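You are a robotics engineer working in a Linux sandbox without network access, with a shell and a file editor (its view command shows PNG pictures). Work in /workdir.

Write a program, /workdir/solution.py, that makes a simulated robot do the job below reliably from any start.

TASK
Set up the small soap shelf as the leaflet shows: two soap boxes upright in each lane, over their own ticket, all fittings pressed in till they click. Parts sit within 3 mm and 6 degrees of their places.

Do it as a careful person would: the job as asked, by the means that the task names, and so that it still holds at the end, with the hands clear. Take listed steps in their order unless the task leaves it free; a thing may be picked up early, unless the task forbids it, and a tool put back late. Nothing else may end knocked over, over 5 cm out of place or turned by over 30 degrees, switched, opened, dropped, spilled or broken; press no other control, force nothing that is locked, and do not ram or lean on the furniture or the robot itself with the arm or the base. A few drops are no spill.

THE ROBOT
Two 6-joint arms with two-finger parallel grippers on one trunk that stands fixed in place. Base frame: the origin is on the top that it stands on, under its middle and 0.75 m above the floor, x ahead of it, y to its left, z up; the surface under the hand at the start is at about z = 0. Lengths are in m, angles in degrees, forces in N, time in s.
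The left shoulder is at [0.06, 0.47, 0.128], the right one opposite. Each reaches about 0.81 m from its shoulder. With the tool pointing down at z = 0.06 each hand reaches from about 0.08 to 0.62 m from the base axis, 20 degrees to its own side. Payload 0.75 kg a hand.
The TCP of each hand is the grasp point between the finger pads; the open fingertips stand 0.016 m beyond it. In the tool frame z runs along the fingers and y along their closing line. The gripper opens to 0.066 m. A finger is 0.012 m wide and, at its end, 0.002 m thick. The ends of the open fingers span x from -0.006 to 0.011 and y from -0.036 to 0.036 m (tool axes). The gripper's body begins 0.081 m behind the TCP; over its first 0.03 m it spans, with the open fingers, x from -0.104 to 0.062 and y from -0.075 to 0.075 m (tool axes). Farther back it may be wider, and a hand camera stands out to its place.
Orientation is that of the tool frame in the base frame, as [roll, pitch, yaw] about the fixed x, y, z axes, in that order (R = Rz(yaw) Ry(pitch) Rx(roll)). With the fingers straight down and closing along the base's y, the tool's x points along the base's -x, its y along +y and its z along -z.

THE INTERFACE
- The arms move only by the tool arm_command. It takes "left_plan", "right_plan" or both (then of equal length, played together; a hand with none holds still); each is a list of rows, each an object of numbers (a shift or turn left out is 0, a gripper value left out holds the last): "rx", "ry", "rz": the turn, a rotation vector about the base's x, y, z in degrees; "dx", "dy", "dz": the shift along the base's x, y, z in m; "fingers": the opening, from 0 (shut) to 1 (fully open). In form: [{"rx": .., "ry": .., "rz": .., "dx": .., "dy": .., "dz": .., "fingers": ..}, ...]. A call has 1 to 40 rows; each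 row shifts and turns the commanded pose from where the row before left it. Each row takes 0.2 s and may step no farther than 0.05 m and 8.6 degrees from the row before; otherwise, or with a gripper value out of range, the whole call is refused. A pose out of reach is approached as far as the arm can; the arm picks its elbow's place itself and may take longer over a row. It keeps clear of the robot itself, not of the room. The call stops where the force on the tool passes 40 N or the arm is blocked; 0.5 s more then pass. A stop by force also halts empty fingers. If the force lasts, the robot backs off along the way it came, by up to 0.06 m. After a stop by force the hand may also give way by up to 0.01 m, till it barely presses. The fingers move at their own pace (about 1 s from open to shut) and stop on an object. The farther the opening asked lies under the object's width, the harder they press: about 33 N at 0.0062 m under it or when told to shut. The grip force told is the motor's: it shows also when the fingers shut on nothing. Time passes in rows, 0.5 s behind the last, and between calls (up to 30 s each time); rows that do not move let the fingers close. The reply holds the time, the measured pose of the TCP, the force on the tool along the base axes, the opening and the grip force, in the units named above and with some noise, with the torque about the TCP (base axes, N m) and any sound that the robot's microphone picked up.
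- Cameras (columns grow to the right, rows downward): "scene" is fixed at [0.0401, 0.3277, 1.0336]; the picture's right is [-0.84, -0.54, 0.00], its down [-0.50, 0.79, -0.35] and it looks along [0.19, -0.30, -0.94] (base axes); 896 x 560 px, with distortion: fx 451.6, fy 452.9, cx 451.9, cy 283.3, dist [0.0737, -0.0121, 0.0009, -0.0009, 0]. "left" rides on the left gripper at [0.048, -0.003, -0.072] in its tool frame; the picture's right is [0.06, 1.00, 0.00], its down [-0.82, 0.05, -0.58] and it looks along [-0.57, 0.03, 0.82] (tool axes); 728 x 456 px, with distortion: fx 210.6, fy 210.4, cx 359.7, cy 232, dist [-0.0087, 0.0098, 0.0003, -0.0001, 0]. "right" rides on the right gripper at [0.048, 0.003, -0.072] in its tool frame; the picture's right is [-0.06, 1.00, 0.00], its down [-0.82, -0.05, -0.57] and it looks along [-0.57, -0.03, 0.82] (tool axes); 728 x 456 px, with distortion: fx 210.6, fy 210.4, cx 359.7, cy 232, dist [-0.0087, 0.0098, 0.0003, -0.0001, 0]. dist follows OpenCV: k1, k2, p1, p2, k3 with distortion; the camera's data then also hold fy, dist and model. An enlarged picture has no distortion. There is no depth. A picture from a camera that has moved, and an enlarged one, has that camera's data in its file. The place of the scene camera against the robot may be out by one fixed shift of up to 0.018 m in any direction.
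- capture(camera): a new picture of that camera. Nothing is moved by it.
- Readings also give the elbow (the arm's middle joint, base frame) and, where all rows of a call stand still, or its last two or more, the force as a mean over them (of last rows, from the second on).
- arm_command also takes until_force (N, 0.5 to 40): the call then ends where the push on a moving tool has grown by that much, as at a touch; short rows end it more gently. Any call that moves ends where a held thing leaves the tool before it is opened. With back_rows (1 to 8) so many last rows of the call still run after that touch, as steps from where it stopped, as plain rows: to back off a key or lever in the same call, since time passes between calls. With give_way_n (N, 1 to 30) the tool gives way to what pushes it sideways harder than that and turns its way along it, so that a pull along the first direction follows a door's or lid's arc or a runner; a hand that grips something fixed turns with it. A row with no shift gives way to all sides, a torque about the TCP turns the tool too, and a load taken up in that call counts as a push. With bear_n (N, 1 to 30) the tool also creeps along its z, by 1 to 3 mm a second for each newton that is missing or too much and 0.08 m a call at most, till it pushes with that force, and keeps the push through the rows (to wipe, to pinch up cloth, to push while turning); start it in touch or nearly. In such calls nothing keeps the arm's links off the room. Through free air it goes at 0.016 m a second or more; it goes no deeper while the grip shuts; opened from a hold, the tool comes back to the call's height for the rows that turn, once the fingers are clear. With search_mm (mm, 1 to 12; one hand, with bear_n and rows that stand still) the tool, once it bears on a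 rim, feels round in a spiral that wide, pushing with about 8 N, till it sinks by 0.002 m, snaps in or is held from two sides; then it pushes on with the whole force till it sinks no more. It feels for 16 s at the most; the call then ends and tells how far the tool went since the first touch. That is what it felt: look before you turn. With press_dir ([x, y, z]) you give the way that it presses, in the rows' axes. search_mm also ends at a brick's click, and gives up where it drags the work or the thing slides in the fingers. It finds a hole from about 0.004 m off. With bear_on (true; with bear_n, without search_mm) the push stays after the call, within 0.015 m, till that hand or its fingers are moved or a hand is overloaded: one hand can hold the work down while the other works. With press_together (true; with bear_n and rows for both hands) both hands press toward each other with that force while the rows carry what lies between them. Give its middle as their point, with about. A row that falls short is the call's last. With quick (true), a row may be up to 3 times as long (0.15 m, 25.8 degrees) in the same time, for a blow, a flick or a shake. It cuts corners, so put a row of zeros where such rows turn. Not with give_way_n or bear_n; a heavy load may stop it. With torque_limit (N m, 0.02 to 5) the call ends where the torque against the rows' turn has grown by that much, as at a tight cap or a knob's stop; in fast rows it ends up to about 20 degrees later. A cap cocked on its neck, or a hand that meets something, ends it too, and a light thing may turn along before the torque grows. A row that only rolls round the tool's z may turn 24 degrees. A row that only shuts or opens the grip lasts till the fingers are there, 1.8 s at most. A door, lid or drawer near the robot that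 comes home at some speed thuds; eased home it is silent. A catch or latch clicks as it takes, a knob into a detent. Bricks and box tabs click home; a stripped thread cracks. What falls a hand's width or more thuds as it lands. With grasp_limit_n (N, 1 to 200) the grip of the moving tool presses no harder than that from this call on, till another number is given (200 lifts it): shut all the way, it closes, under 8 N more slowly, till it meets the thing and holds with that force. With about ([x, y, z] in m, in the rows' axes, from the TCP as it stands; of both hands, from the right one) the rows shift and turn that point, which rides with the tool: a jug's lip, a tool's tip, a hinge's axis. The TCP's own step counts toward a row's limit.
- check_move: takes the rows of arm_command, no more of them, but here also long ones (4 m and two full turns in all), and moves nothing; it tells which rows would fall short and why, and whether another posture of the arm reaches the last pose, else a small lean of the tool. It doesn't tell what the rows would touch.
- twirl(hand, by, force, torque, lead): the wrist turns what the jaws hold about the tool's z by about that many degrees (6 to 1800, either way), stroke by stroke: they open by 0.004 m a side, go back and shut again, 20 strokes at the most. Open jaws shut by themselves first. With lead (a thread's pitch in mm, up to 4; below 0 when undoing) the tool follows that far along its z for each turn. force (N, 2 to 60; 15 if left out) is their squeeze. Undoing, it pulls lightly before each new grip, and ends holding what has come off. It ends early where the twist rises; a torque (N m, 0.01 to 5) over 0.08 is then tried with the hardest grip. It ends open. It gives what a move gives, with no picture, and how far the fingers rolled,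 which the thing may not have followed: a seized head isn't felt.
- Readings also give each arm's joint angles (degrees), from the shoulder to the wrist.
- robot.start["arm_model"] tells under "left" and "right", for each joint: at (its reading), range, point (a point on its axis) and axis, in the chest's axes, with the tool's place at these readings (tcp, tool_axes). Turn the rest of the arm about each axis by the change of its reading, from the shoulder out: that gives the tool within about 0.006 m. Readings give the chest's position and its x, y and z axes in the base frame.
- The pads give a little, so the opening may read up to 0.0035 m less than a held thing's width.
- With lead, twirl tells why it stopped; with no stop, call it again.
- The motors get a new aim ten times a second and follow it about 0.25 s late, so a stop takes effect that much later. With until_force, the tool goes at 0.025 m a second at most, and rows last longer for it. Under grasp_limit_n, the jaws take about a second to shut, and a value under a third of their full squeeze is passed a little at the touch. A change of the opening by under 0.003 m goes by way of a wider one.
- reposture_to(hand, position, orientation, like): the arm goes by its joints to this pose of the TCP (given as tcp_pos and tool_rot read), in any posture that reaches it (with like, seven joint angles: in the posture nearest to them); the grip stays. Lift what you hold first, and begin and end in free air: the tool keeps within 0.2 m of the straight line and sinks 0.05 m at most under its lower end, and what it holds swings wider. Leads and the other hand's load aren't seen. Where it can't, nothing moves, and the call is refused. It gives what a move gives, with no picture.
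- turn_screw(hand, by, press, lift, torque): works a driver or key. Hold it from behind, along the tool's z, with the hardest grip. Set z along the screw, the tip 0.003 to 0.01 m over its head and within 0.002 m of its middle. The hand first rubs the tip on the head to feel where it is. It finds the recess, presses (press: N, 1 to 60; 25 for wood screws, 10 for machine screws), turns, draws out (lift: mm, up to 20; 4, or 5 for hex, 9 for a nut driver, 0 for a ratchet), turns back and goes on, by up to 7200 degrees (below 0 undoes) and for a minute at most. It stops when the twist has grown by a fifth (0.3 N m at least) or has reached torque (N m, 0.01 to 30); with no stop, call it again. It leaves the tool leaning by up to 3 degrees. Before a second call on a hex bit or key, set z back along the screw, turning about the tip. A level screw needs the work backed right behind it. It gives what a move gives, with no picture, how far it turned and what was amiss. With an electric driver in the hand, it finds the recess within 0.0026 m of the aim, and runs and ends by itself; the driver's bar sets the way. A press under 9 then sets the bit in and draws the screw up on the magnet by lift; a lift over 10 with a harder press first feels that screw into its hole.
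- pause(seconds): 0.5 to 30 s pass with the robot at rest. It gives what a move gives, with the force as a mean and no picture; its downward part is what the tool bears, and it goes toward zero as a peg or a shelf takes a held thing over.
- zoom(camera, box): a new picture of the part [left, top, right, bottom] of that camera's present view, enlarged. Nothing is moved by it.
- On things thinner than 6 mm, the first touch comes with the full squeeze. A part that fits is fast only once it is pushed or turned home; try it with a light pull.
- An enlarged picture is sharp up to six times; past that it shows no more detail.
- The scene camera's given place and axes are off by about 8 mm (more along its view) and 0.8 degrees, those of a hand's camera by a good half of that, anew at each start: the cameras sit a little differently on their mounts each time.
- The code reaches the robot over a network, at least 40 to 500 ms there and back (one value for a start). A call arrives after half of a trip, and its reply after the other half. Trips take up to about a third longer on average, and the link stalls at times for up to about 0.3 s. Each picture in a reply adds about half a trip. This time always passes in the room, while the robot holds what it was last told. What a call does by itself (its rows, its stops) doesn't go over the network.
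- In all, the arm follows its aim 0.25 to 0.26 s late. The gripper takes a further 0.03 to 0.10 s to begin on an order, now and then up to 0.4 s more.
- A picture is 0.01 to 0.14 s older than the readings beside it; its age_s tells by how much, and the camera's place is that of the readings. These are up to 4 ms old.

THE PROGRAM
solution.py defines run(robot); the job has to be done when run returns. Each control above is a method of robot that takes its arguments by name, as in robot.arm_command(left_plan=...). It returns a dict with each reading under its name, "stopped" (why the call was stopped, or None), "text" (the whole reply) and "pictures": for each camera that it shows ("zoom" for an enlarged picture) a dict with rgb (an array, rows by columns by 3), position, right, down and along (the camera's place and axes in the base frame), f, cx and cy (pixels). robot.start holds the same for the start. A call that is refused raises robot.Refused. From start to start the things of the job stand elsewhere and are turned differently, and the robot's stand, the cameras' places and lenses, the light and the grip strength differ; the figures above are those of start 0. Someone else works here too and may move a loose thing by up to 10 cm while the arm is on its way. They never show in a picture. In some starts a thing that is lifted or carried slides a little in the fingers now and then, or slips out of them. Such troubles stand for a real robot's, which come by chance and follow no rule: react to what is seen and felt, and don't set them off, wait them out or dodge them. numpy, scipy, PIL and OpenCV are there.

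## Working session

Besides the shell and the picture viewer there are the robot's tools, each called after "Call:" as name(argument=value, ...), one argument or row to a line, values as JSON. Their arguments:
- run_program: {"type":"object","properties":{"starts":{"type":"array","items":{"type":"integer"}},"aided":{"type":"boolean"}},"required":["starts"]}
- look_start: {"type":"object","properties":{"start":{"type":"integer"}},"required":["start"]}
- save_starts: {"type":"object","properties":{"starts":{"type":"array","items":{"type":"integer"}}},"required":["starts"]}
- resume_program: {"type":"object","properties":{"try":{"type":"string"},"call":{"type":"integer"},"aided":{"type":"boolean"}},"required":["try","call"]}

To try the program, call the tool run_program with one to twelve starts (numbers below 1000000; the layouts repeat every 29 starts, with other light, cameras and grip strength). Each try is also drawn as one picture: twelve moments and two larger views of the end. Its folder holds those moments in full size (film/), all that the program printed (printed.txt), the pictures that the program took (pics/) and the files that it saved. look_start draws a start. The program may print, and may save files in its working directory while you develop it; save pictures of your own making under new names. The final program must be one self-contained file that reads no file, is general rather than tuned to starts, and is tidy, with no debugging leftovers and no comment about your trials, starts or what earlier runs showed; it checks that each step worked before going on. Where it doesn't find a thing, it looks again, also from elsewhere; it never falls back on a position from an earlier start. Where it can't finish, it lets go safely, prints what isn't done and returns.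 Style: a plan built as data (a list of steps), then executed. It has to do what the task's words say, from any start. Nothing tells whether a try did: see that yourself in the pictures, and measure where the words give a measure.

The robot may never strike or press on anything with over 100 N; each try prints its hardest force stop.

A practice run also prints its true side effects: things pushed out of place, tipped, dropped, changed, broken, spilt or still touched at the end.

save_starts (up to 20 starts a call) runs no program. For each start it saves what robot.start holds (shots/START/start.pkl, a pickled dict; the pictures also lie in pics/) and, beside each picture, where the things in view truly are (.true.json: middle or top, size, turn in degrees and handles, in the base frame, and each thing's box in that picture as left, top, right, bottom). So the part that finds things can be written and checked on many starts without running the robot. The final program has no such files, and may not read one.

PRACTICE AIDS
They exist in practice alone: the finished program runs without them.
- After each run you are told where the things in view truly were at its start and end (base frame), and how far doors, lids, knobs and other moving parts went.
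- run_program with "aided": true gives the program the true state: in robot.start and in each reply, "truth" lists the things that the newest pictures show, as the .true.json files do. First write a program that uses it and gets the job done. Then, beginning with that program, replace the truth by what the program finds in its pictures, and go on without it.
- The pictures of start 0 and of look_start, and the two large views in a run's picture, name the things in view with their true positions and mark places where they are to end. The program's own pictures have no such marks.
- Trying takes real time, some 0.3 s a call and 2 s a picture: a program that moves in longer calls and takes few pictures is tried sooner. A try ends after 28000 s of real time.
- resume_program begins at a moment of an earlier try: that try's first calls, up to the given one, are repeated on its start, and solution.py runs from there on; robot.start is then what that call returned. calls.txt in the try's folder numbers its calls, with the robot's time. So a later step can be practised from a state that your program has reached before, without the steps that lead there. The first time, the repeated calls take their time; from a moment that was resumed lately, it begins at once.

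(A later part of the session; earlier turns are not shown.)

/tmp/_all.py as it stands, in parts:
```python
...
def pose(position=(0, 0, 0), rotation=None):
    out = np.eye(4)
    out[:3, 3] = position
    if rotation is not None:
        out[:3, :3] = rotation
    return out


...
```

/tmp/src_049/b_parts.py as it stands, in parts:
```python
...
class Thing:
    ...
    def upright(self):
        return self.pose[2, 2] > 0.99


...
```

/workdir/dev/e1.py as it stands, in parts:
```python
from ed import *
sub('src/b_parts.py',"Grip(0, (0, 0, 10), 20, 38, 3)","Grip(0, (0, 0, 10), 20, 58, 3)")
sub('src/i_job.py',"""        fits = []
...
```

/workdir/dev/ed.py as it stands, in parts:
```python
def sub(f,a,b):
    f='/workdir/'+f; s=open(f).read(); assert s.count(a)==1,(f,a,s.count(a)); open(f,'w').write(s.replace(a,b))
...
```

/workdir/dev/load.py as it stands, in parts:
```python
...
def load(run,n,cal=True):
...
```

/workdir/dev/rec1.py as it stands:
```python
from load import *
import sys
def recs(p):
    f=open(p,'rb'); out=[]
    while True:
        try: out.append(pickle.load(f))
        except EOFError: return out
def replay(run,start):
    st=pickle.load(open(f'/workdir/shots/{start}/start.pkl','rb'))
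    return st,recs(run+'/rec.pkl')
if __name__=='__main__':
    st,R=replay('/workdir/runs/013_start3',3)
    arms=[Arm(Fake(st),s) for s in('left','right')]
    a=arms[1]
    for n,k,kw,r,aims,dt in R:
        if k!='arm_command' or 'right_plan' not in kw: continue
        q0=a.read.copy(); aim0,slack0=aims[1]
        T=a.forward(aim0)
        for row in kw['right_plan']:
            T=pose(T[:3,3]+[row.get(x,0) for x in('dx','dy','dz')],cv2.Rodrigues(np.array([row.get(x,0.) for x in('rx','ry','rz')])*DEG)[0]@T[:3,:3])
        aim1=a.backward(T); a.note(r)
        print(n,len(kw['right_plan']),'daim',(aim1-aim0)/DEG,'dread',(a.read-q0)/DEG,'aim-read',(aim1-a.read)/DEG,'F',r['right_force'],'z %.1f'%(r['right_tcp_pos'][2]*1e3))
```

```bash
cd /workdir; cat src/c_vision.py; cat dev/devtools.py dev/w.py dev/mkres.sh dev/whole.py
```

```text
# ---------------------------------------------------------------- pictures

NEAREST = 55 * MM           # what is nearer to a camera is no use for measuring
TABLE = (-0.15, -0.09)
HUES = {"blue": (137, 28, 0.08), "lavender": (65, 28, 0.15), "red": (-2, 20, 0.2),
        "orange": (-51, 14, 0.2), "yellow": (-78, 5, 0.28), "olive": (-100, 10, 0.18)}


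class View:
    """A picture without distortion, with the pose of the camera that took it."""

    def __init__(self, picture, balance=(1, 1, 1)):
        rgb = np.ascontiguousarray(picture["rgb"])
        self.focal = np.array([picture["f"], picture.get("fy", picture["f"])], float)
        self.centre = np.array([picture["cx"], picture["cy"]], float) - 0.5
        if "dist" in picture:
            lens = np.c_[np.diag(np.r_[self.focal, 1])[:, :2], np.r_[self.centre, 1]]
            rgb = cv2.undistort(rgb, lens, np.array(picture["dist"], float))
        self.raw, self.balance = rgb, np.float32(balance)
        self.size = np.array(rgb.shape[1::-1])
        axes = np.array([picture[k] for k in ("right", "down", "along")], float).T
        self.pose = pose(picture["position"], Rotation.from_matrix(axes).as_matrix())
        self.blind = self.empty

    @property
    def empty(self):
        return ~self.raw.any(2)

    @property
    @functools.lru_cache(8)
    def rgb(self):
        return cv2.GaussianBlur(self.raw.astype(np.float32), (0, 0), 0.6) * self.balance

    def pixels(self, points):
        """Where points given in the camera's frame show."""
        return points[..., :2] / np.maximum(points[..., 2:], 0.005) * self.focal + self.centre

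    def project(self, points):
        return self.pixels(apply(inverse(self.pose), points))

    def rays(self, pixels):
        xy = (np.asarray(pixels, float) - self.centre) / self.focal
        return np.concatenate([xy, np.ones(xy.shape[:-1] + (1,))], -1) @ self.pose[:3, :3].T

    def ground(self, pixels, height=0.0):
        """The points at some height that show at these pixels."""
        rays = self.rays(pixels)
        return self.pose[:3, 3] + rays * (height - self.pose[2, 3]) / np.minimum(rays[..., 2:], -0.02)

    def sees(self, pixels):
        inside = ((pixels > 2) & (pixels < self.size - 3)).all(-1)
        return inside & ~pick_pixels(self.blind, pixels)

    def paint(self, bodies, corner=(0, 0), size=None, scale=1.0):
        """The silhouette of some placed shapes, as a mask of the picture or of a window in it."""
        mask = np.zeros((self.size if size is None else size)[::-1], np.uint8)
        for shape, placed in bodies:
            to_camera = inverse(self.pose) @ placed
            for solid in shape.solids:
                corners = ahead(apply(to_camera, solid.corners))
                if len(corners):
                    spots = (self.pixels(corners) + 0.5 - corner) * scale - 0.5
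                    cv2.fillConvexPoly(mask, cv2.convexHull(np.int32(spots * 16)), 1, shift=4)
        return mask

    @functools.lru_cache(16)
    def map(self, colour):
        return likeness(self.rgb, colour)

    @functools.lru_cache(200)
    def packed_mask(self, colour):
        return np.packbits(coloured(self.rgb, colour))

    def mask(self, colour):
        return np.unpackbits(self.packed_mask(colour), count=self.blind.size).reshape(self.blind.shape) > self.blind


def ahead(corners, near=0.01):
    """The corners of a convex solid, cut off just in front of the camera."""
    front, back = corners[corners[:, 2] > near], corners[corners[:, 2] <= near]
    if not len(back):
        return front
    share = (front[:, None, 2:] - near) / (front[:, None, 2:] - back[:, 2:])
    return np.vstack([front, (front[:, None] + (back - front[:, None]) * share).reshape(-1, 3)])


def pick_pixels(image, pixels):
    at = np.clip(np.rint(pixels), 0, np.array(image.shape[1::-1]) - 1).astype(int)
    return image[at[..., 1], at[..., 0]]


def sample(image, pixels):
    return cv2.remap(image, pixels.astype(np.float32), None, cv2.INTER_LINEAR,
                     borderMode=cv2.BORDER_REPLICATE)


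def chroma(rgb):
    """Red and blue against green, which shade leaves alone."""
    level = np.log(rgb + np.float32(4))
    return level[..., 0] - level[..., 1], level[..., 2] - level[..., 1]


def white_balance(rgb):
    """Gains that give the table, which fills much of the picture, its own colour."""
    red, blue = chroma(rgb.astype(np.float32))
    table = (rgb[..., 1] > 50) & (abs(red + 0.22) < 0.16) & (abs(blue + 0.12) < 0.16)
    if table.mean() < 0.03:
        return np.ones(3)
    return np.exp([TABLE[0] - np.median(red[table]), 0, TABLE[1] - np.median(blue[table])])


def likeness(rgb, colour):
    """A map that is higher on things of this colour than on what lies round them."""
    level = np.log(rgb.sum(2) + 15)
    if colour == "bright":
        return level * 1.2
    red, blue = chroma(rgb)
    if colour == "white":
        return level * 1.2 + np.clip(red + 0.5 * blue, -0.3, 0) * 4
    hue, half, least = HUES[colour]
    turned = (red + 0.07 + 1j * (blue + 0.05)) * np.complex64(np.exp(-1j * hue * DEG))
    strong = np.clip(turned.real / least - 1, 0, 1)
    aside = np.abs(turned.imag) - turned.real * np.float32(np.tan(half * DEG))
    return strong * np.clip(1 - aside / 0.05, 0, 1) * np.clip((rgb.max(2) - 18) / 15, 0, 1)


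def coloured(rgb, colour):
    """The pixels that have this colour."""
    if colour in HUES:
        return likeness(rgb, colour) > 0.4
    red, blue = chroma(rgb)
    if colour == "table":
        return (red < -0.075) & (red > -0.33) & (abs(blue - 0.6 * red) < 0.075)
    return (abs(red) < 0.07) & (abs(blue + 0.07) < 0.075) & (rgb[..., 1] > 75)


def grown(mask, pixels):
    return cv2.dilate(np.uint8(mask), np.ones((2 * pixels + 1,) * 2, np.uint8)) > 0


# ---------------------------------------------------------------- fitting shapes to edges

@dataclass
class Fit:
    pose: np.ndarray          # of the thing, in the frame of the view's pose
    support: float            # share of its visible outline that was found
    count: int                # outline points found
    weight: np.ndarray        # information about a twist in the thing's own frame


def outline_in(view, traces, placed, hiders):
    """The visible outline: points and outward directions in the thing's frame, and their colours.

    Other things hide it where they stand in front, or behind it in its own colour."""
    eye = apply(inverse(placed), view.pose[:3, 3])
    found = [(point, out, np.full(len(point), colour)) for point, out, colour in traces(eye)]
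    point, out, colour = (np.concatenate(column) for column in zip(*found))
    world = apply(placed, point)
    keep = view.sees(view.project(world)) & (np.linalg.norm(point - eye, axis=1) > NEAREST)
    for other in hiders:
        back = inverse(other.pose)
        origin = apply(back, view.pose[:3, 3])
        rays = apply(back, world[keep]) - origin
        begins = other.kind.shape.entry(origin, rays, 0.7 * MM)
        keep[keep] = np.where(colour[keep] == other.kind.colour, np.isinf(begins),
                              begins > 1 - 1.5 * MM / np.linalg.norm(rays, axis=1))
    return point[keep], out[keep], colour[keep]


def image_normals(view, to_camera, point, out):
    """Pixels of outline points, the edge's unit normal there and pixels per metre along it."""
    at = apply(to_camera, point)
    plane = unit(np.cross(at, np.cross(out @ to_camera[:3, :3].T, at)))
    normal = unit(plane[:, :2] / view.focal)
    return view.pixels(at), normal, view.focal[0] / np.maximum(at[:, 2], 0.01)


def find_edges(view, pixels, normal, colours, reach):
    """How far along each normal the colour falls off, and whether it clearly does."""
    steps = np.arange(-reach - 2.5, reach + 2.6, 0.5)
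    line = pixels[:, None] + normal[:, None] * steps[:, None]
    side = normal[:, None, ::-1] * [1, -1]
    fall = np.zeros((len(pixels), len(steps) - 4))
    for colour in set(colours):
        rows = colours == colour
        values = sum(sample(view.map(colour), line[rows] + k * side[rows]) for k in (-1, 0, 1)) / 3
        fall[rows] = values[:, :-4] - values[:, 4:]
    rgb = sum(sample(view.rgb, line + k * side) for k in (-1, 0, 1))
    contrast = np.linalg.norm(rgb[:, :-4] - rgb[:, 4:], axis=2)
    steps = steps[2:-2]
    peak = (fall >= np.roll(fall, 1, 1)) & (fall >= np.roll(fall, -1, 1)) & (np.abs(steps) <= reach)
    merit = peak * np.minimum(fall, 0.5) * (1 - 0.6 * (steps / (reach + 1.5)) ** 2)
    merit *= view.sees(line[:, 2:-2])
    best = merit.argmax(1)
    rows = np.arange(len(best))
    clear = merit[rows, best] > 0.07
    near = np.abs(np.arange(len(steps)) - best[:, None]) <= 2
    best = np.clip((contrast * near * (fall > 0)).argmax(1), 1, len(steps) - 2)
    left, mid, right = (contrast[rows, best + k] for k in (-1, 0, 1))
    nudge = np.clip(0.5 * (left - right) / np.minimum(left - 2 * mid + right, -1e-6), -0.5, 0.5)
    return steps[best] + 0.5 * nudge, clear


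def pixel_rates(view, to_camera, point, normal):
    """How far each point moves along its normal (pixels) for a twist in the thing's frame."""
    at = apply(to_camera, point)
    scaled = normal * view.focal / at[:, 2:]
    rate = np.c_[scaled, -(scaled * at[:, :2]).sum(1) / at[:, 2]] @ to_camera[:3, :3]
    return np.c_[rate, np.cross(point, rate)]


def spread(shift, turn, frame=None, about=(0, 0, 0)):
    """Information for these deviations along and about the axes of frame, turning about a point."""
    sigma = np.r_[np.broadcast_to(shift, 3), np.broadcast_to(turn, 3)]
    axes = np.eye(3) if frame is None else frame
    change = np.kron(np.eye(2), axes)
    change[:3, 3:] = axes @ np.cross(np.eye(3), about).T
    return change.T @ np.diag(sigma ** -2.0) @ change


def edges_in(view, traces, placed, hiders, reach, swell):
    """Outline points, the edges that a picture has near them, and what is known of those."""
    point, out, colours = outline_in(view, traces, placed, hiders)
    if len(point) >= 12:
        pixels, normal, scale = image_normals(view, inverse(view.pose) @ placed, point, out)
        reach = float(np.ceil(np.clip(reach * MM * np.median(scale), 2, 40)))
        offset, clear = find_edges(view, pixels + normal * swell, normal, colours, reach)
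        return view, point, pixels + normal * (offset[:, None] + swell), normal, clear, reach, scale


def fit_edges(views, traces, start, prior, hiders=(), reaches=(3, 2, 1.2, 0.8)):
    """Refine a pose so that the outline meets the pictures' edges; reaches are in mm.

    Blur and shade make a thing look a little larger or smaller all round, which is fitted too."""
    placed, swell = start, 0.0
    prior = np.pad(prior, (0, 1)) + np.diag([0] * 6 + [0.5 ** -2])
    for far in reaches:
        found = [edges for view in views if (edges := edges_in(view, traces, placed, hiders, far, swell))]
        if not found:
            return Fit(start, 0.0, 0, np.zeros((6, 6)))
        for width in (1.5, 1.0, 0.7, 0.6):
            weight, pull, met = 0, prior @ np.r_[to_twist(inverse(placed) @ start), -swell], []
            for view, point, edge, normal, clear, reach, scale in found:
                to_camera = inverse(view.pose) @ placed
                error = ((edge - view.pixels(apply(to_camera, point))) * normal).sum(1) - swell
                trust = clear * np.maximum(1 - (error / (width * reach + 0.3)) ** 2, 0) ** 2 / (1 + 0.5 * reach) ** 2
                rates = np.c_[pixel_rates(view, to_camera, point, normal), np.ones(len(point))]
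                weight, pull = weight + (rates.T * trust) @ rates, pull + (rates.T * trust) @ error
                met += list(clear & (np.abs(error) < np.maximum(1.0, 0.4 * MM * scale)))
            change = np.linalg.solve(weight + prior, pull)
            placed, swell = placed @ from_twist(change[:6]), swell + change[6]
    return Fit(placed, np.mean(met), sum(met), weight[:6, :6])


def slide_to_edges(views, traces, start, hiders=(), reach=20 * MM, turn=6 * DEG, step=1.5 * MM):
    """The level shift and turn of a pose that best lays its outline on the pictures' edges."""
    probes = []
    for view in views:
        point, out, colours = outline_in(view, traces, start, hiders)
        every = len(point) * len(views) // 300 + 1
        for colour in set(colours[::every]):
            own = np.flatnonzero(colours[::every] == colour) * every
            _, normal, scale = image_normals(view, inverse(view.pose) @ start, point[own], out[own])
            probes.append((view, view.map(colour), apply(start, point[own]),
                           normal * np.maximum(1.5, 0.7 * step * scale)[:, None]))
    if not probes:
        return start
    points = np.vstack([probe[2] for probe in probes])
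    pivot = points.mean(0)
    arm = np.linalg.norm(points - pivot, axis=1).max()
    steps = np.arange(-round(reach / step), round(reach / step) + 1) * step
    grid = np.array([(x, y, 0) for x in steps for y in steps if np.hypot(x, y) <= reach * 1.01])
    best = (-np.inf, start)
    for angle in np.linspace(-turn, turn, 2 * int(np.ceil(turn * arm / step / 1.5)) + 1):
        turned = pose(pivot, rot_z(angle)) @ pose(-pivot)
        score, shifts = np.zeros(len(grid)), grid @ rot_z(yaw_of(start) + angle).T
        for view, levels, world, across in probes:
            at = view.project(apply(turned, world)[None] + shifts[:, None])
            fall = sample(levels, at - across) - sample(levels, at + across)
            score += (np.clip(fall, -0.6, 0.6) * view.sees(at)).sum(1)
        k = score.argmax()
        if score[k] > best[0]:
            best = (score[k], pose(shifts[k]) @ turned @ start)
    return best[1]
from load import *
import core,time
KIND={k.name:k for k in KINDS}
def tw(a,b): return to_twist(inverse(a)@b)/[MM,MM,MM,DEG,DEG,DEG]
def f1(a): return '['+' '.join('%.1f'%x for x in a)+']'
def slant(T): return round(np.degrees(np.arccos(min(1,-T[2,2]))))
class Dev:
    job=None; n=0; f=None; frame=np.eye(4); truth=None; tbase=None
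    def true(s,thing,p):
        if not s.truth: return ''
        T=s.truth['things'] if isinstance(s.truth,dict) else s.truth
        for t in T:
            if 'base' in t['name']: s.tbase=flat(*t['centre'][:2],t['yaw']*DEG)
        if s.tbase is None: return ''
        p=s.tbase@inverse(s.job.world.base)@p; m=apply(p,thing.kind.shape.middle)
        T=[t for t in T if thing.kind.name.split()[-1] in t['name']]
        if not T: return ' | no truth'
        t=min(T,key=lambda t:np.linalg.norm(m-t['centre']))
        if np.linalg.norm(m-t['centre'])>.04: return ' | far'
        return f" | true-mine {f1((t['centre']-m)@p[:3,:3]/MM)} yaw {((t['yaw']-yaw_of(p)/DEG+90)%(180 if thing.kind.two_faced else 360)-90):.1f} tilt {t['tilt']} vs {np.degrees(np.arccos(min(1,p[2,2]))):.1f}"
    def log(s,*a):
        if s.f is None: s.f=open('log.txt','w')
        print(*a,file=s.f,flush=True)
    def save(s,tag,img): cv2.imwrite(f'v{s.n:02d}{tag}.jpg',img[:,:,::-1])
    def move(s,job,step,m):
        s.n+=1; s.job=job; s.frame=job.world.base
        s.log(f'#{s.n} call {s.calls()} t={m.arm.reply["t"]:.0f} {step} {m.arm.side} {"final" if m.step else "RELAY to "+f1(m.way[-1][:3,3]/MM)} from {f1(m.thing.middle/MM)} tips {m.hold.grip.tips} slant {slant(m.thing.pose@m.hold.tool)}/{slant(m.way[-1]@m.hold.tool)}')
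        s.dump(job)
        for t in job.world.things: t.logged=1
    def calls(s): return getattr(s.job.arms[0].robot,'n','?')
    def dump(s,job):
        w=job.world
        pickle.dump(dict(base=w.base,arms=[(a.offsets,a.mount,a.gains,a.aim,a.mounts_told) for a in job.arms],things=[(t.kind.name,t.pose,t.fitted) for t in w.things],room=[x.corners for x in w.room.solids],clutter=w.clutter.astype('f4'),done=[PLAN.index(d) for d in job.done]),open(f'state{s.calls()}.pkl','wb'))
    def seen(s,view,job,thing,fit):
        s.log(f'  seen {fit.support:.2f} {fit.count} {f1(tw(thing.pose,fit.pose))}'+s.true(thing,fit.pose)); s.save('a',draw(view,thing.kind.traces,fit.pose,job.world.near(thing.middle,thing)))
    def held(s,view,load,fit):
        pickle.dump(dict(side=load.arm.side,kind=load.thing.kind.name,pose=load.pose,tool=view.tool,cam=view.pose,opening=view.opening,gains=load.arm.gains,truth=s.truth,base=s.job.world.base,grip=(load.grip.axis,load.grip.tips),rgb=cv2.imencode('.png',np.uint8(np.clip(view.raw*view.balance+.5,0,255)))[1],focal=view.focal,centre=view.centre,empty=np.packbits(view.empty)),open(f'held{s.calls()}.pkl','wb'))
        s.log(f'  held {fit.support:.2f} {fit.count} {f1(tw(view.tool@load.pose,fit.pose))} open {load.arm.opening:.1f}'+s.true(load.thing,fit.pose)); s.img=draw(view,load.thing.kind.traces,fit.pose); s.save('b',s.img)
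    def base(s,view,job,traces,fit):
        at=np.eye(4); at[:3,3]=apply(inverse(job.world.base),view.tool[:3,3])*(1,1,0)
        s.log(f'  base {fit.support:.2f} {fit.count} {f1(tw(job.world.base@at,fit.pose@at))}'); s.save('b',draw(view,lambda eye:traces,fit.pose,(),img=s.img,col=(255,0,255)))
    def moved(s,arm,tool,heard=''):
        R=s.frame[:3,:3]; s.log(f'    at {f1((apply(arm.tool,TIPS)-apply(tool,TIPS))@R/MM)} {f1(turn_between(tool,arm.tool)@R/DEG)} F {f1(arm.force@R)} {heard.strip()}')
    def world(s,job,views):
        s.log('  world: wanting',[k.name for k in wanting(job.world.things)],[(t.kind.name,f1(t.middle/MM),'up' if t.upright else 'LYING') for t in job.world.things if not t.fitted and getattr(t,'logged',0)==0 or not t.upright])
        for t in job.world.things: t.logged=1
    def trouble(s,job,t):
        s.log(f'  TROUBLE at call {s.calls()}: {t}; open {job.busy.opening:.1f} tips {f1(apply(job.busy.tool,TIPS)/MM)}')
        if getattr(s,'stop',0): raise SystemExit
    def gripped(s,arm,grip): s.log(f'  gripped {arm.opening:.1f} of {grip.width} F {arm.reply[arm.side+"_grip_force"]}')
    def check(s,view,job,thing,seen):
        s.log(f'  check {seen:.2f}'+s.true(thing,thing.pose)); s.save('c',draw(view,thing.kind.traces,thing.pose,job.world.near(thing.middle,thing)))
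DEV=core.DEV=Dev()
class Counted:
    def __init__(s,robot,n=0): s.r=robot; s.n=n; s.start=robot.start; s.Refused=robot.Refused; s.rec=open('rec.pkl','wb')
    def __getattr__(s,k):
        def call(**kw):
            s.n+=1; t0=time.time(); r=getattr(s.r,k)(**kw)
            pickle.dump((s.n,k,kw,{a:b for a,b in r.items() if a not in('pictures','text')},[(a.aim,) for a in DEV.job.arms] if DEV.job else 0,time.time()-t0),s.rec); s.rec.flush()
            if r.get('truth'): DEV.truth=r['truth']
            if 'heard' in r['text'] or r['stopped']: DEV.log('    >> call',s.n,k,(r['stopped'] or '')[:90],r['text'].partition('heard')[2].strip().split('\n')[0])
            return r
        return call
def restore(robot,path,n):
    d=pickle.load(open(path,'rb')); robot.start.setdefault('pictures',{})
    for side in('left','right'): robot.start['pictures'].setdefault(side,{'rgb':np.zeros((4,4,3),'u1')})
    job=Job(Counted(robot,n)); w=job.world; w.base=d['base']
    for a,c in zip(job.arms,d['arms']):
        a.offsets,a.mount,a.gains=c[:3]; a.mounts_told=c[4] if len(c)>4 else [np.zeros(6)]*999
        if len(c)>3 and abs(c[3]-a.aim).max()<2*DEG: a.aim=c[3]
        elif n: print('aim differs',a.side,(c[3]-a.aim)/DEG)
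    w.things=[Thing(KIND[k],p,f) for k,p,f in d['things']]; w.room=Shape([Solid(c/MM) for c in d['room']],12*MM); w.clutter=d['clutter']; job.focus=w.base[:3,3]; job.done=[PLAN[i] for i in d['done']]
    DEV.job=job
    return job
Dev.tumbled=lambda s,t,sc:sc>.62 and s.log('    tumbled',t.kind.name,f1(t.middle/MM),f1(t.pose[2,:3]),round(sc,2))
from rec1 import *
from devtools import *
def state(path,start):
    st=pickle.load(open(f'/workdir/shots/{start}/start.pkl','rb'))
    class F: 
        Refused=Exception
        def __init__(s): s.start=st
    import os; cwd=os.getcwd(); os.chdir('/tmp'); job=restore(F(),os.path.join(cwd,path),0); os.chdir(cwd); return job
def why(W,arm,q,op,ign=None):
    tool=arm.forward(q); o=[]
    for nm,shape in(('fingers',fingers(op)),*((f'body{i}',Shape([b],5*MM)) for i,b in enumerate(BODY))):
      for (n,b),m in zip(list(zip(('room','stand','base'),W.fixed))+[(t.kind.name,t.body) for t in W.things if t is not ign],[10,8,1]+[1 if t.fitted else 4 for t in W.things if t is not ign]):
        g=gap((shape,tool),b)
        if g<(m+2)*MM: o.append((nm,n,round(g/MM)))
    elbow,corner=arm.elbow(q); wrist = tool[:3, 3] - tool[:3, 2] * HAND
    l1=np.linspace(arm.shoulder, elbow, 10); l2=np.linspace(elbow, wrist + unit(elbow - wrist) * 0.105, 8)
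    for n,g in(('upper',gripper(op).nearest(apply(inverse(tool),l1),.1)-.025),('fore',gripper(op).nearest(apply(inverse(tool),l2),.1)-.025),('elbow',W.room.nearest(np.r_[l1,l2,[corner]],.1)-.045),('clutter',gripper(op).nearest(apply(inverse(tool),W.clutter),.1)-.006),('table',apply(tool,gripper(op).corners)[:,2].min()-.002)):
        if g<.002: o.append((n,round(g/MM)))
    return o
def explain(W,opts,k=8):
    for o in sorted(opts,key=lambda o:o.strain)[:k]: print('  ',o.arm.side,o.hold.grip.tips,round(o.strain,1),round(o.cost,1),slant(o.way[-1]@o.hold.tool),[why(W,o.arm,o.arm.backward(w@o.hold.tool),o.opening,o.thing) for w in (o.way[-1],o.way[0])])
def pic_of(run):
    """call number -> picture number"""
    caps=[r[0] for r in recs(run+'/rec.pkl') if r[1]=='capture']
    nums=sorted({int(os.path.basename(f).split('_')[0]) for f in glob.glob(run+'/pics/*.png')}-{0})
    return dict(zip(caps,nums[-len(caps):]))
def cmap(W,box=(.2,.8,-.75,-.2),s=1500):
    "top view of the clutter's heights: x up, y left"
    x0,x1,y0,y1=box; img=np.zeros((int((x1-x0)*s),int((y1-y0)*s),3),'u1'); P=lambda p:(int((y1-p[1])*s),int((x1-p[0])*s))
    for c in W.clutter[np.argsort(W.clutter[:,2])]:
        a=np.array(P(c)); cv2.rectangle(img,a-3,a+3,cv2.applyColorMap(np.uint8([[c[2]/.15*255]]),cv2.COLORMAP_JET)[0,0].tolist(),-1)
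    for o in W.things: cv2.polylines(img,[cv2.convexHull(np.int32([P(p) for p in apply(o.pose,o.kind.shape.corners)]))],True,(255,255,255),1)
    for k in np.arange(0,.9,.1):
        cv2.putText(img,'%.1f'%k,(2,P((k,0))[1]),0,.4,(255,255,255)); cv2.putText(img,'%.1f'%-k,(P((0,-k))[0],12),0,.4,(255,255,255))
    return img
#!/bin/bash
# mkres.sh RUN CALL NSTEPS
cat > /workdir/solution.py <<X
import sys; sys.path.insert(0,'/workdir/dev')
from w import *
def run(robot):
    job=restore(robot,'/workdir/runs/$1/state$2.pkl',$2)
    for step in [s for s in PLAN if s not in job.done][:$3]: job.carry_out(step)
    job.let_go()
X
import sys; sys.path.insert(0,'/workdir/dev')
from devtools import *
def run(robot):
    init=Job.__init__
    def spy(s,r): init(s,r); DEV.job=s
    Job.__init__=spy
    core.run(Counted(robot)); print('cpu',round(time.process_time()))
```

```bash
cd /workdir/dev; python3 - <<'E'
from ed import *
sub('src/b_parts.py',"return self.pose[2, 2] > 0.99","return bool(self.pose[2, 2] > 0.99)")
E
cd ../runs/049_start28; ls | head -80; grep -n '' log.txt | sed -n '/#12/,$p' | head -150
```

```text
calls.txt
film
film.png
held108.pkl
held126.pkl
held144.pkl
held151.pkl
held170.pkl
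held187.pkl
held204.pkl
held222.pkl
held264.pkl
held307.pkl
held333.pkl
held351.pkl
held358.pkl
held364.pkl
held370.pkl
held380.pkl
held386.pkl
held392.pkl
held398.pkl
held404.pkl
held410.pkl
held426.pkl
held459.pkl
held477.pkl
held509.pkl
held546.pkl
held563.pkl
held580.pkl
held598.pkl
held619.pkl
held639.pkl
held656.pkl
held680.pkl
held92.pkl
log.txt
pics
printed.txt
rec.pkl
solution.py
state116.pkl
state134.pkl
state160.pkl
state177.pkl
state194.pkl
state211.pkl
state254.pkl
state297.pkl
state323.pkl
state340.pkl
state416.pkl
state446.pkl
state466.pkl
state498.pkl
state535.pkl
state553.pkl
state570.pkl
state588.pkl
state608.pkl
state628.pkl
state646.pkl
state669.pkl
state81.pkl
state98.pkl
v01a.jpg
v01b.jpg
v02a.jpg
v02b.jpg
v03a.jpg
v03b.jpg
v04a.jpg
v04b.jpg
v05a.jpg
v05b.jpg
v06a.jpg
v06b.jpg
v07a.jpg
v07b.jpg
235:#12 call 340 t=442 the lavender box at -84, 13.5 mm on the base left final from [140.0 -60.0 25.9] tips (0, 0, 38) slant 0/12
236:  seen 0.85 178 [3.1 0.8 -0.3 0.1 -0.1 -0.0]
237:    at [-0.2 0.5 3.3] [0.0 -0.0 0.1] F [1.4 0.3 1.9] 
238:    at [0.4 0.1 2.5] [-0.0 -0.1 0.2] F [1.1 0.3 2.5] 
239:    at [-0.0 0.3 0.8] [0.0 -0.0 0.2] F [1.8 -0.3 2.5] 
240:  gripped 29.1 of 30 F 28.9
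241:  held 0.94 111 [0.6 0.5 -1.4 0.1 0.2 -0.0] open 29.1
242:  base 0.85 429 [-0.5 -0.1 0.2 0.0 -0.1 0.0]
243:    at [-1.0 -0.8 0.4] [0.1 0.1 -0.0] F [0.8 0.1 1.0] 
244:    at [-0.2 -0.7 -0.1] [0.0 0.1 -0.1] F [-4.4 -0.9 -0.7] 
245:    at [-0.0 1.1 3.9] [-0.2 -0.4 -0.0] F [-3.8 1.3 11.0] 
246:  TROUBLE at call 354: the hand has met something on its way down; open 29.3 tips [221.7 155.5 92.4]
247:  held 0.89 104 [-1.0 0.2 3.9 -0.5 2.7 1.6] open 29.3
248:  base 0.84 405 [-0.5 0.1 0.2 0.1 -0.1 -0.0]
249:    at [-0.9 0.1 -0.7] [-0.1 -0.1 0.0] F [0.0 -0.6 0.8] 
250:    at [-1.9 1.1 6.0] [-0.2 -0.2 0.2] F [-6.4 1.7 12.8] 
251:  TROUBLE at call 360: the hand has met something on its way down; open 29.3 tips [221.0 156.4 90.7]
252:  held 0.84 97 [-0.3 -0.0 2.2 -0.5 0.5 1.2] open 29.3
253:  base 0.84 391 [-0.8 0.0 -0.1 0.1 -0.1 0.0]
254:    at [0.5 0.6 -0.7] [-0.2 0.3 -0.0] F [0.3 0.4 0.8] 
255:    at [-2.2 0.3 3.9] [0.0 0.2 -0.0] F [-6.6 2.1 12.7] 
256:  TROUBLE at call 366: the hand has met something on its way down; open 29.3 tips [219.7 156.4 86.1]
257:  held 0.79 91 [0.2 -0.2 2.4 -0.5 -0.4 1.6] open 29.3
258:  base 0.82 368 [-0.7 0.2 0.0 0.1 -0.1 -0.0]
259:    at [0.3 -0.6 0.0] [-0.1 0.2 -0.0] F [0.8 0.5 0.3] 
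260:    at [-2.2 1.0 2.3] [-0.2 0.1 0.2] F [-5.2 2.3 11.2] 
261:    at [-1.2 0.1 2.4] [0.2 0.1 0.1] F [-13.9 1.8 13.8] 
262:    at [-0.4 -0.1 2.1] [0.1 -0.2 -0.1] F [-14.3 2.2 12.8] 
263:    at [0.1 -0.7 1.7] [0.0 -0.2 -0.1] F [-16.8 -0.3 11.8] 
264:    at [-1.2 -1.3 8.1] [-0.2 -0.2 0.2] F [-17.6 2.6 28.4] 
265:  TROUBLE at call 376: the hand has met something on its way down; open 29.8 tips [215.5 152.4 70.4]
266:  held 0.44 75 [-0.0 -0.0 0.6 -1.0 0.0 -1.2] open 29.6
267:    at [1.3 -1.2 -1.1] [0.1 0.0 -0.3] F [-0.1 -0.0 0.4] 
268:    at [4.4 1.4 8.9] [0.3 -1.3 0.2] F [4.3 1.0 18.8] 
269:  TROUBLE at call 382: the hand has met something on its way down; open 29.4 tips [424.9 258.3 45.6]
270:  held 0.42 70 [1.0 -0.2 2.8 -0.2 -0.5 0.4] open 29.4
271:    at [-0.9 -0.3 -0.1] [-0.3 0.2 0.1] F [-0.1 0.1 3.7] 
272:    at [3.3 4.5 9.0] [1.2 -1.1 0.1] F [1.2 4.6 16.1] 
273:  TROUBLE at call 388: the hand has met something on its way down; open 29.4 tips [426.9 261.3 42.9]
274:  held 0.51 81 [1.3 -0.4 2.7 0.2 -1.0 0.1] open 29.4
275:    at [-0.1 -1.0 -0.7] [-0.2 0.1 0.1] F [0.9 0.6 3.9] 
276:    at [4.3 -0.1 9.1] [0.5 -1.2 -0.1] F [2.9 -1.6 13.7] 
277:  TROUBLE at call 394: the hand has met something on its way down; open 29.3 tips [424.4 254.9 40.4]
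278:  held 0.54 89 [-0.0 -0.2 0.4 0.0 0.3 -0.1] open 29.3
279:    at [-0.2 -0.1 -0.6] [-0.1 0.2 -0.2] F [-0.1 1.1 1.4] 
280:    at [1.4 2.7 7.1] [0.6 -0.3 0.1] F [-2.0 2.6 12.6] 
281:  TROUBLE at call 400: the hand has met something on its way down; open 29.4 tips [424.5 262.3 38.0]
282:  held 0.51 78 [-0.2 0.1 -0.9 0.1 0.1 -1.9] open 29.3
283:    at [-0.4 -0.3 0.1] [0.1 0.3 0.2] F [0.3 0.1 -0.2] 
284:    at [1.0 -0.6 4.5] [-0.0 -0.3 0.3] F [1.1 -0.7 8.0] 
285:  TROUBLE at call 406: the hand has met something on its way down; open 29.3 tips [421.2 256.7 36.3]
286:  held 0.57 95 [-0.7 -0.1 -0.7 0.2 0.2 0.4] open 29.3
287:    at [-1.1 0.5 0.5] [-0.1 0.2 -0.2] F [0.0 1.4 1.5] 
288:    at [1.9 1.6 3.0] [0.4 -0.8 0.1] F [0.9 1.7 10.4] 
289:    at [4.2 1.3 3.9] [0.6 -1.3 -0.0] F [-1.1 0.1 28.1] 
290:    at [4.2 1.3 3.9] [0.6 -1.3 -0.0] F [-1.1 0.1 28.1] 
291:    at [4.3 1.3 3.8] [0.7 -1.4 -0.0] F [-1.8 0.6 26.4] 
292:    at [5.3 0.9 3.8] [0.7 -1.5 -0.0] F [-1.2 0.9 1.4] released
293:#13 call 416 t=776 the lavender box at -84, 13.5 mm on the base left final from [220.0 340.0 25.9] tips (0, 0, 38) slant 15/19
294:  seen 0.96 201 [-6.9 0.7 -0.0 -0.3 -0.1 -2.8]
295:    at [-0.1 -0.4 0.8] [-0.1 -0.1 0.1] F [-0.3 -0.2 2.5] 
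296:    at [0.3 1.0 0.8] [0.2 0.0 0.1] F [-0.5 1.5 3.8] 
297:    at [1.3 -0.9 0.3] [0.1 0.0 0.1] F [-0.4 0.3 2.9] 
298:  gripped 29.1 of 30 F 29.7
299:  held 0.97 115 [0.6 0.6 0.0 0.2 0.1 0.4] open 29.1
300:  base 0.95 424 [-0.3 0.3 0.0 0.1 -0.3 -0.0]
301:    at [0.6 -0.0 -0.4] [-0.1 0.2 0.2] F [-0.4 1.1 2.3] 
302:    at [-1.1 1.3 0.2] [0.0 0.1 -0.1] F [0.4 0.1 1.7] 
303:    at [-0.8 -0.3 -1.2] [-0.1 0.0 -0.1] F [-0.4 0.6 0.3] 
304:    at [0.5 -0.2 2.0] [0.1 -0.3 -0.3] F [0.5 0.7 1.2] 
305:    at [-0.2 0.7 -0.2] [0.1 -0.2 -0.1] F [-0.7 2.0 6.7] 
306:    at [-0.2 0.7 -0.3] [0.1 -0.2 -0.1] F [0.1 -0.1 5.5] 
307:    at [-0.2 0.6 -0.3] [0.1 -0.2 0.0] F [3.2 0.5 7.8] 
308:    at [0.3 0.4 -0.2] [-0.0 -0.3 0.0] F [1.7 -0.9 -0.1] released
309:    at [-0.7 0.3 -0.2] [-0.1 -0.4 0.1] F [-0.7 1.0 1.5] 
310:    at [-1.0 -0.2 0.2] [-0.0 0.1 -0.2] F [-0.8 0.7 2.7] 
311:    at [-2.2 -0.6 -1.5] [-0.1 0.6 0.2] F [-2.6 0.2 1.0] 
312:    at [3.4 -0.4 2.5] [0.0 -0.3 0.1] F [-3.8 -0.2 1.2] 
313:    at [-0.7 -0.0 -0.6] [-0.1 0.5 -0.0] F [1.6 -0.4 0.9] 
314:    at [1.0 0.2 0.4] [0.1 -0.0 0.0] F [-3.6 0.6 -0.6] 
315:    at [0.1 -0.0 -0.5] [0.0 0.8 0.0] F [-4.4 -0.5 -1.0] 
316:  check 0.79
317:#14 call 446 t=632 the olive box at 0, 13.5 mm on the base right RELAY to [140.0 -60.0 0.0] from [533.6 -238.6 25.9] tips (0, 0, 30) slant 0/0
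318:  seen 0.73 102 [-0.4 0.9 -0.3 -0.0 -0.2 0.5]
319:    at [0.6 -0.1 -0.5] [0.1 -0.0 -0.2] F [-0.3 2.5 2.8] 
320:    at [0.9 1.1 1.1] [0.3 -0.1 -0.1] F [-0.1 1.2 2.6] 
321:    at [1.1 -1.2 -3.2] [-0.4 0.0 -0.0] F [-1.2 -8.0 -1.3] 
322:    at [1.4 2.2 3.2] [-0.1 0.0 -0.1] F [0.3 -8.3 -0.4] 
323:    at [0.6 -1.0 -2.2] [-0.7 0.2 0.1] F [-0.0 2.3 2.5] 
324:  gripped 29.1 of 30 F 29.2
325:  held 0.94 46 [0.2 0.1 -1.8 -0.0 0.2 -0.1] open 29.1
326:    at [0.4 0.0 0.6] [-0.3 -0.2 0.3] F [0.1 0.7 0.7] 
327:    at [0.4 0.1 0.6] [-0.2 -0.2 -0.1] F [-0.5 0.3 0.9] 
328:    at [0.4 0.4 -1.0] [0.2 0.2 -0.1] F [-0.3 0.2 0.8] 
329:    at [0.5 0.2 -1.3] [0.2 0.1 -0.1] F [-1.4 1.2 4.9] 
330:    at [0.5 0.2 -1.4] [0.2 0.1 -0.1] F [0.5 1.4 6.8] 
331:    at [0.5 0.5 -1.3] [0.2 0.2 -0.0] F [0.7 0.3 -0.6] released
332:#15 call 466 t=821 the olive box at 0, 13.5 mm on the base left final from [140.0 -60.0 25.9] tips (0, 0, 38) slant 0/12
333:  seen 0.89 186 [-2.9 -0.2 -0.2 -0.2 -0.3 -0.5]
334:    at [0.8 0.1 0.9] [-0.0 -0.1 -0.0] F [1.5 -1.1 2.1] 
335:    at [0.5 1.0 1.8] [-0.1 -0.2 -0.1] F [-0.3 0.1 1.6] 
336:    at [0.8 0.8 0.1] [-0.1 -0.2 -0.1] F [0.8 -0.0 2.5] 
337:  gripped 29.1 of 30 F 29.0
338:  held 0.86 102 [-0.5 -0.2 -1.3 0.2 -0.1 0.5] open 29.1
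339:  base 0.93 258 [-0.8 -0.2 -0.2 0.0 0.0 -0.1]
340:    at [-0.4 0.4 0.3] [-0.0 0.0 0.0] F [1.3 -0.3 1.2] 
341:    at [-0.4 -0.4 0.2] [0.1 -0.1 -0.2] F [0.9 1.1 1.5] 
342:    at [0.4 1.1 -0.6] [0.4 -0.0 -0.0] F [0.7 0.2 1.5] 
343:    at [0.2 0.7 -0.7] [0.1 0.3 0.1] F [0.0 2.0 5.0] 
344:    at [0.0 0.8 -1.1] [-0.0 0.2 0.0] F [0.0 -0.1 13.5] 
345:    at [0.1 0.7 -1.2] [-0.0 0.1 0.0] F [2.0 0.9 13.0] 
346:    at [0.3 -0.4 -0.6] [-0.3 0.1 0.0] F [2.0 -0.4 0.3] released
347:    at [-1.6 -0.1 0.3] [-0.1 -0.6 0.3] F [6.7 0.3 -0.4] 
348:    at [0.0 -0.5 0.9] [-0.1 -0.5 -0.0] F [-5.7 -0.1 -1.4] 
349:    at [-0.4 0.5 -0.1] [0.1 0.0 -0.3] F [0.8 1.0 2.1] 
350:    at [-1.7 0.1 -0.6] [-0.4 0.5 0.0] F [-1.0 1.4 1.5] 
351:    at [2.8 -0.0 2.0] [0.0 -0.2 0.0] F [-5.5 0.2 0.1] 
352:    at [0.2 0.1 0.1] [0.0 0.3 0.0] F [0.9 -0.2 1.4] 
353:    at [-0.6 0.7 -0.9] [0.1 0.5 0.1] F [-2.9 2.0 1.3] 
354:    at [1.4 -1.7 -0.7] [0.1 0.5 0.2] F [-5.1 -0.7 -0.7] 
355:    at [0.0 -0.3 0.4] [0.2 0.9 -0.2] F [-5.5 -1.4 -1.4] 
356:  check 0.74
357:#16 call 498 t=860 the orange box at 84, 13.5 mm on the base right final from [320.3 -210.9 25.9] tips (0, 0, 38) slant 15/19
358:  seen 0.96 135 [-1.2 -0.0 -0.5 -0.0 0.2 -0.2]
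359:    at [1.0 -0.9 1.6] [0.0 -0.1 -0.0] F [-0.5 1.7 2.2] 
360:    at [-0.6 -0.4 -0.9] [-0.1 -0.1 -0.0] F [0.1 0.5 2.3] 
361:    at [0.0 -0.1 -0.6] [-0.5 -0.2 -0.1] F [0.2 -1.0 1.5] 
362:  gripped 29.1 of 30 F 29.1
363:  held 1.00 93 [0.6 -0.1 -1.2 0.1 -0.0 0.2] open 29.1
364:  base 0.91 146 [0.2 -0.7 -1.1 -0.0 -0.0 -0.0]
365:    at [-0.5 1.1 1.8] [0.3 0.3 -0.3] F [5.0 -10.3 -3.8] 
366:    at [0.3 0.3 0.3] [-1.0 -0.3 0.2] F [-0.9 0.9 1.5] 
367:    at [1.0 -0.2 -2.4] [-0.1 -0.4 0.0] F [-4.9 10.4 -1.4] 
368:    at [0.7 0.5 0.4] [0.2 -0.1 -0.1] F [-5.1 9.6 -0.5] 
369:    at [1.3 0.2 0.2] [0.3 -0.2 0.1] F [-0.9 0.6 5.2] 
370:    at [1.4 0.2 0.3] [0.3 -0.2 0.2] F [2.0 -6.8 -0.6] 
371:    again
372:    at [-0.9 0.7 2.6] [0.5 -0.2 -0.0] F [3.6 -10.7 -2.4] 
373:    at [0.0 -0.0 0.2] [-0.3 0.2 -0.1] F [-1.1 1.3 0.7] 
374:    at [-0.5 -0.8 -2.7] [-0.7 -0.5 0.1] F [-0.3 2.0 0.3] 
375:    at [-0.5 -0.2 0.2] [-0.1 -0.0 0.1] F [-3.9 9.8 0.2] 
376:    at [-0.5 -0.4 -0.2] [0.1 0.2 0.3] F [-1.1 3.7 5.7] 
377:    at [-0.4 -0.5 -0.3] [0.1 0.2 0.3] F [1.0 -3.4 4.2] 
378:    at [-0.6 -0.0 2.2] [0.2 0.2 0.2] F [1.9 -4.8 -2.2] released
379:    at [-0.2 -0.7 -1.7] [-0.2 0.1 0.1] F [-4.2 9.7 0.5] 
380:    at [-0.3 -0.5 0.6] [-0.0 0.1 0.0] F [-3.8 8.4 0.6] 
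381:    at [0.6 -0.1 -2.3] [-0.1 -0.1 0.0] F [-3.5 9.5 0.0] 
382:    at [-0.2 1.5 1.9] [0.3 0.1 0.0] F [-0.2 -1.3 -3.1] 
383:    at [0.8 -0.3 -1.0] [-0.1 -0.2 -0.1] F [-4.2 8.4 -0.2] 
384:    at [0.7 0.2 0.7] [-0.1 0.0 -0.1] F [-3.2 8.9 -0.3] 
```

```bash
cd /workdir/dev; cat > sheet.py <<'E'
import sys,pickle,cv2,numpy as np
from w import *
run=sys.argv[1]; calls=list(map(int,sys.argv[2:]))
ims=[]
for c in calls:
    d=pickle.load(open(f'{run}/held{c}.pkl','rb')); im=cv2.imdecode(d['rgb'],1)[:,:,::-1].copy()
    cv2.putText(im,str(c),(10,30),0,1,(0,0,255),2); ims.append(im)
if len(ims)%2: ims.append(0*ims[0])
cv2.imwrite('/tmp/sheet.png',np.vstack([np.hstack(ims[i:i+2]) for i in range(0,len(ims),2)]))
E
python3 sheet.py ../runs/049_start28 351 358 370 380 392 410
```

```text
(no output)
```

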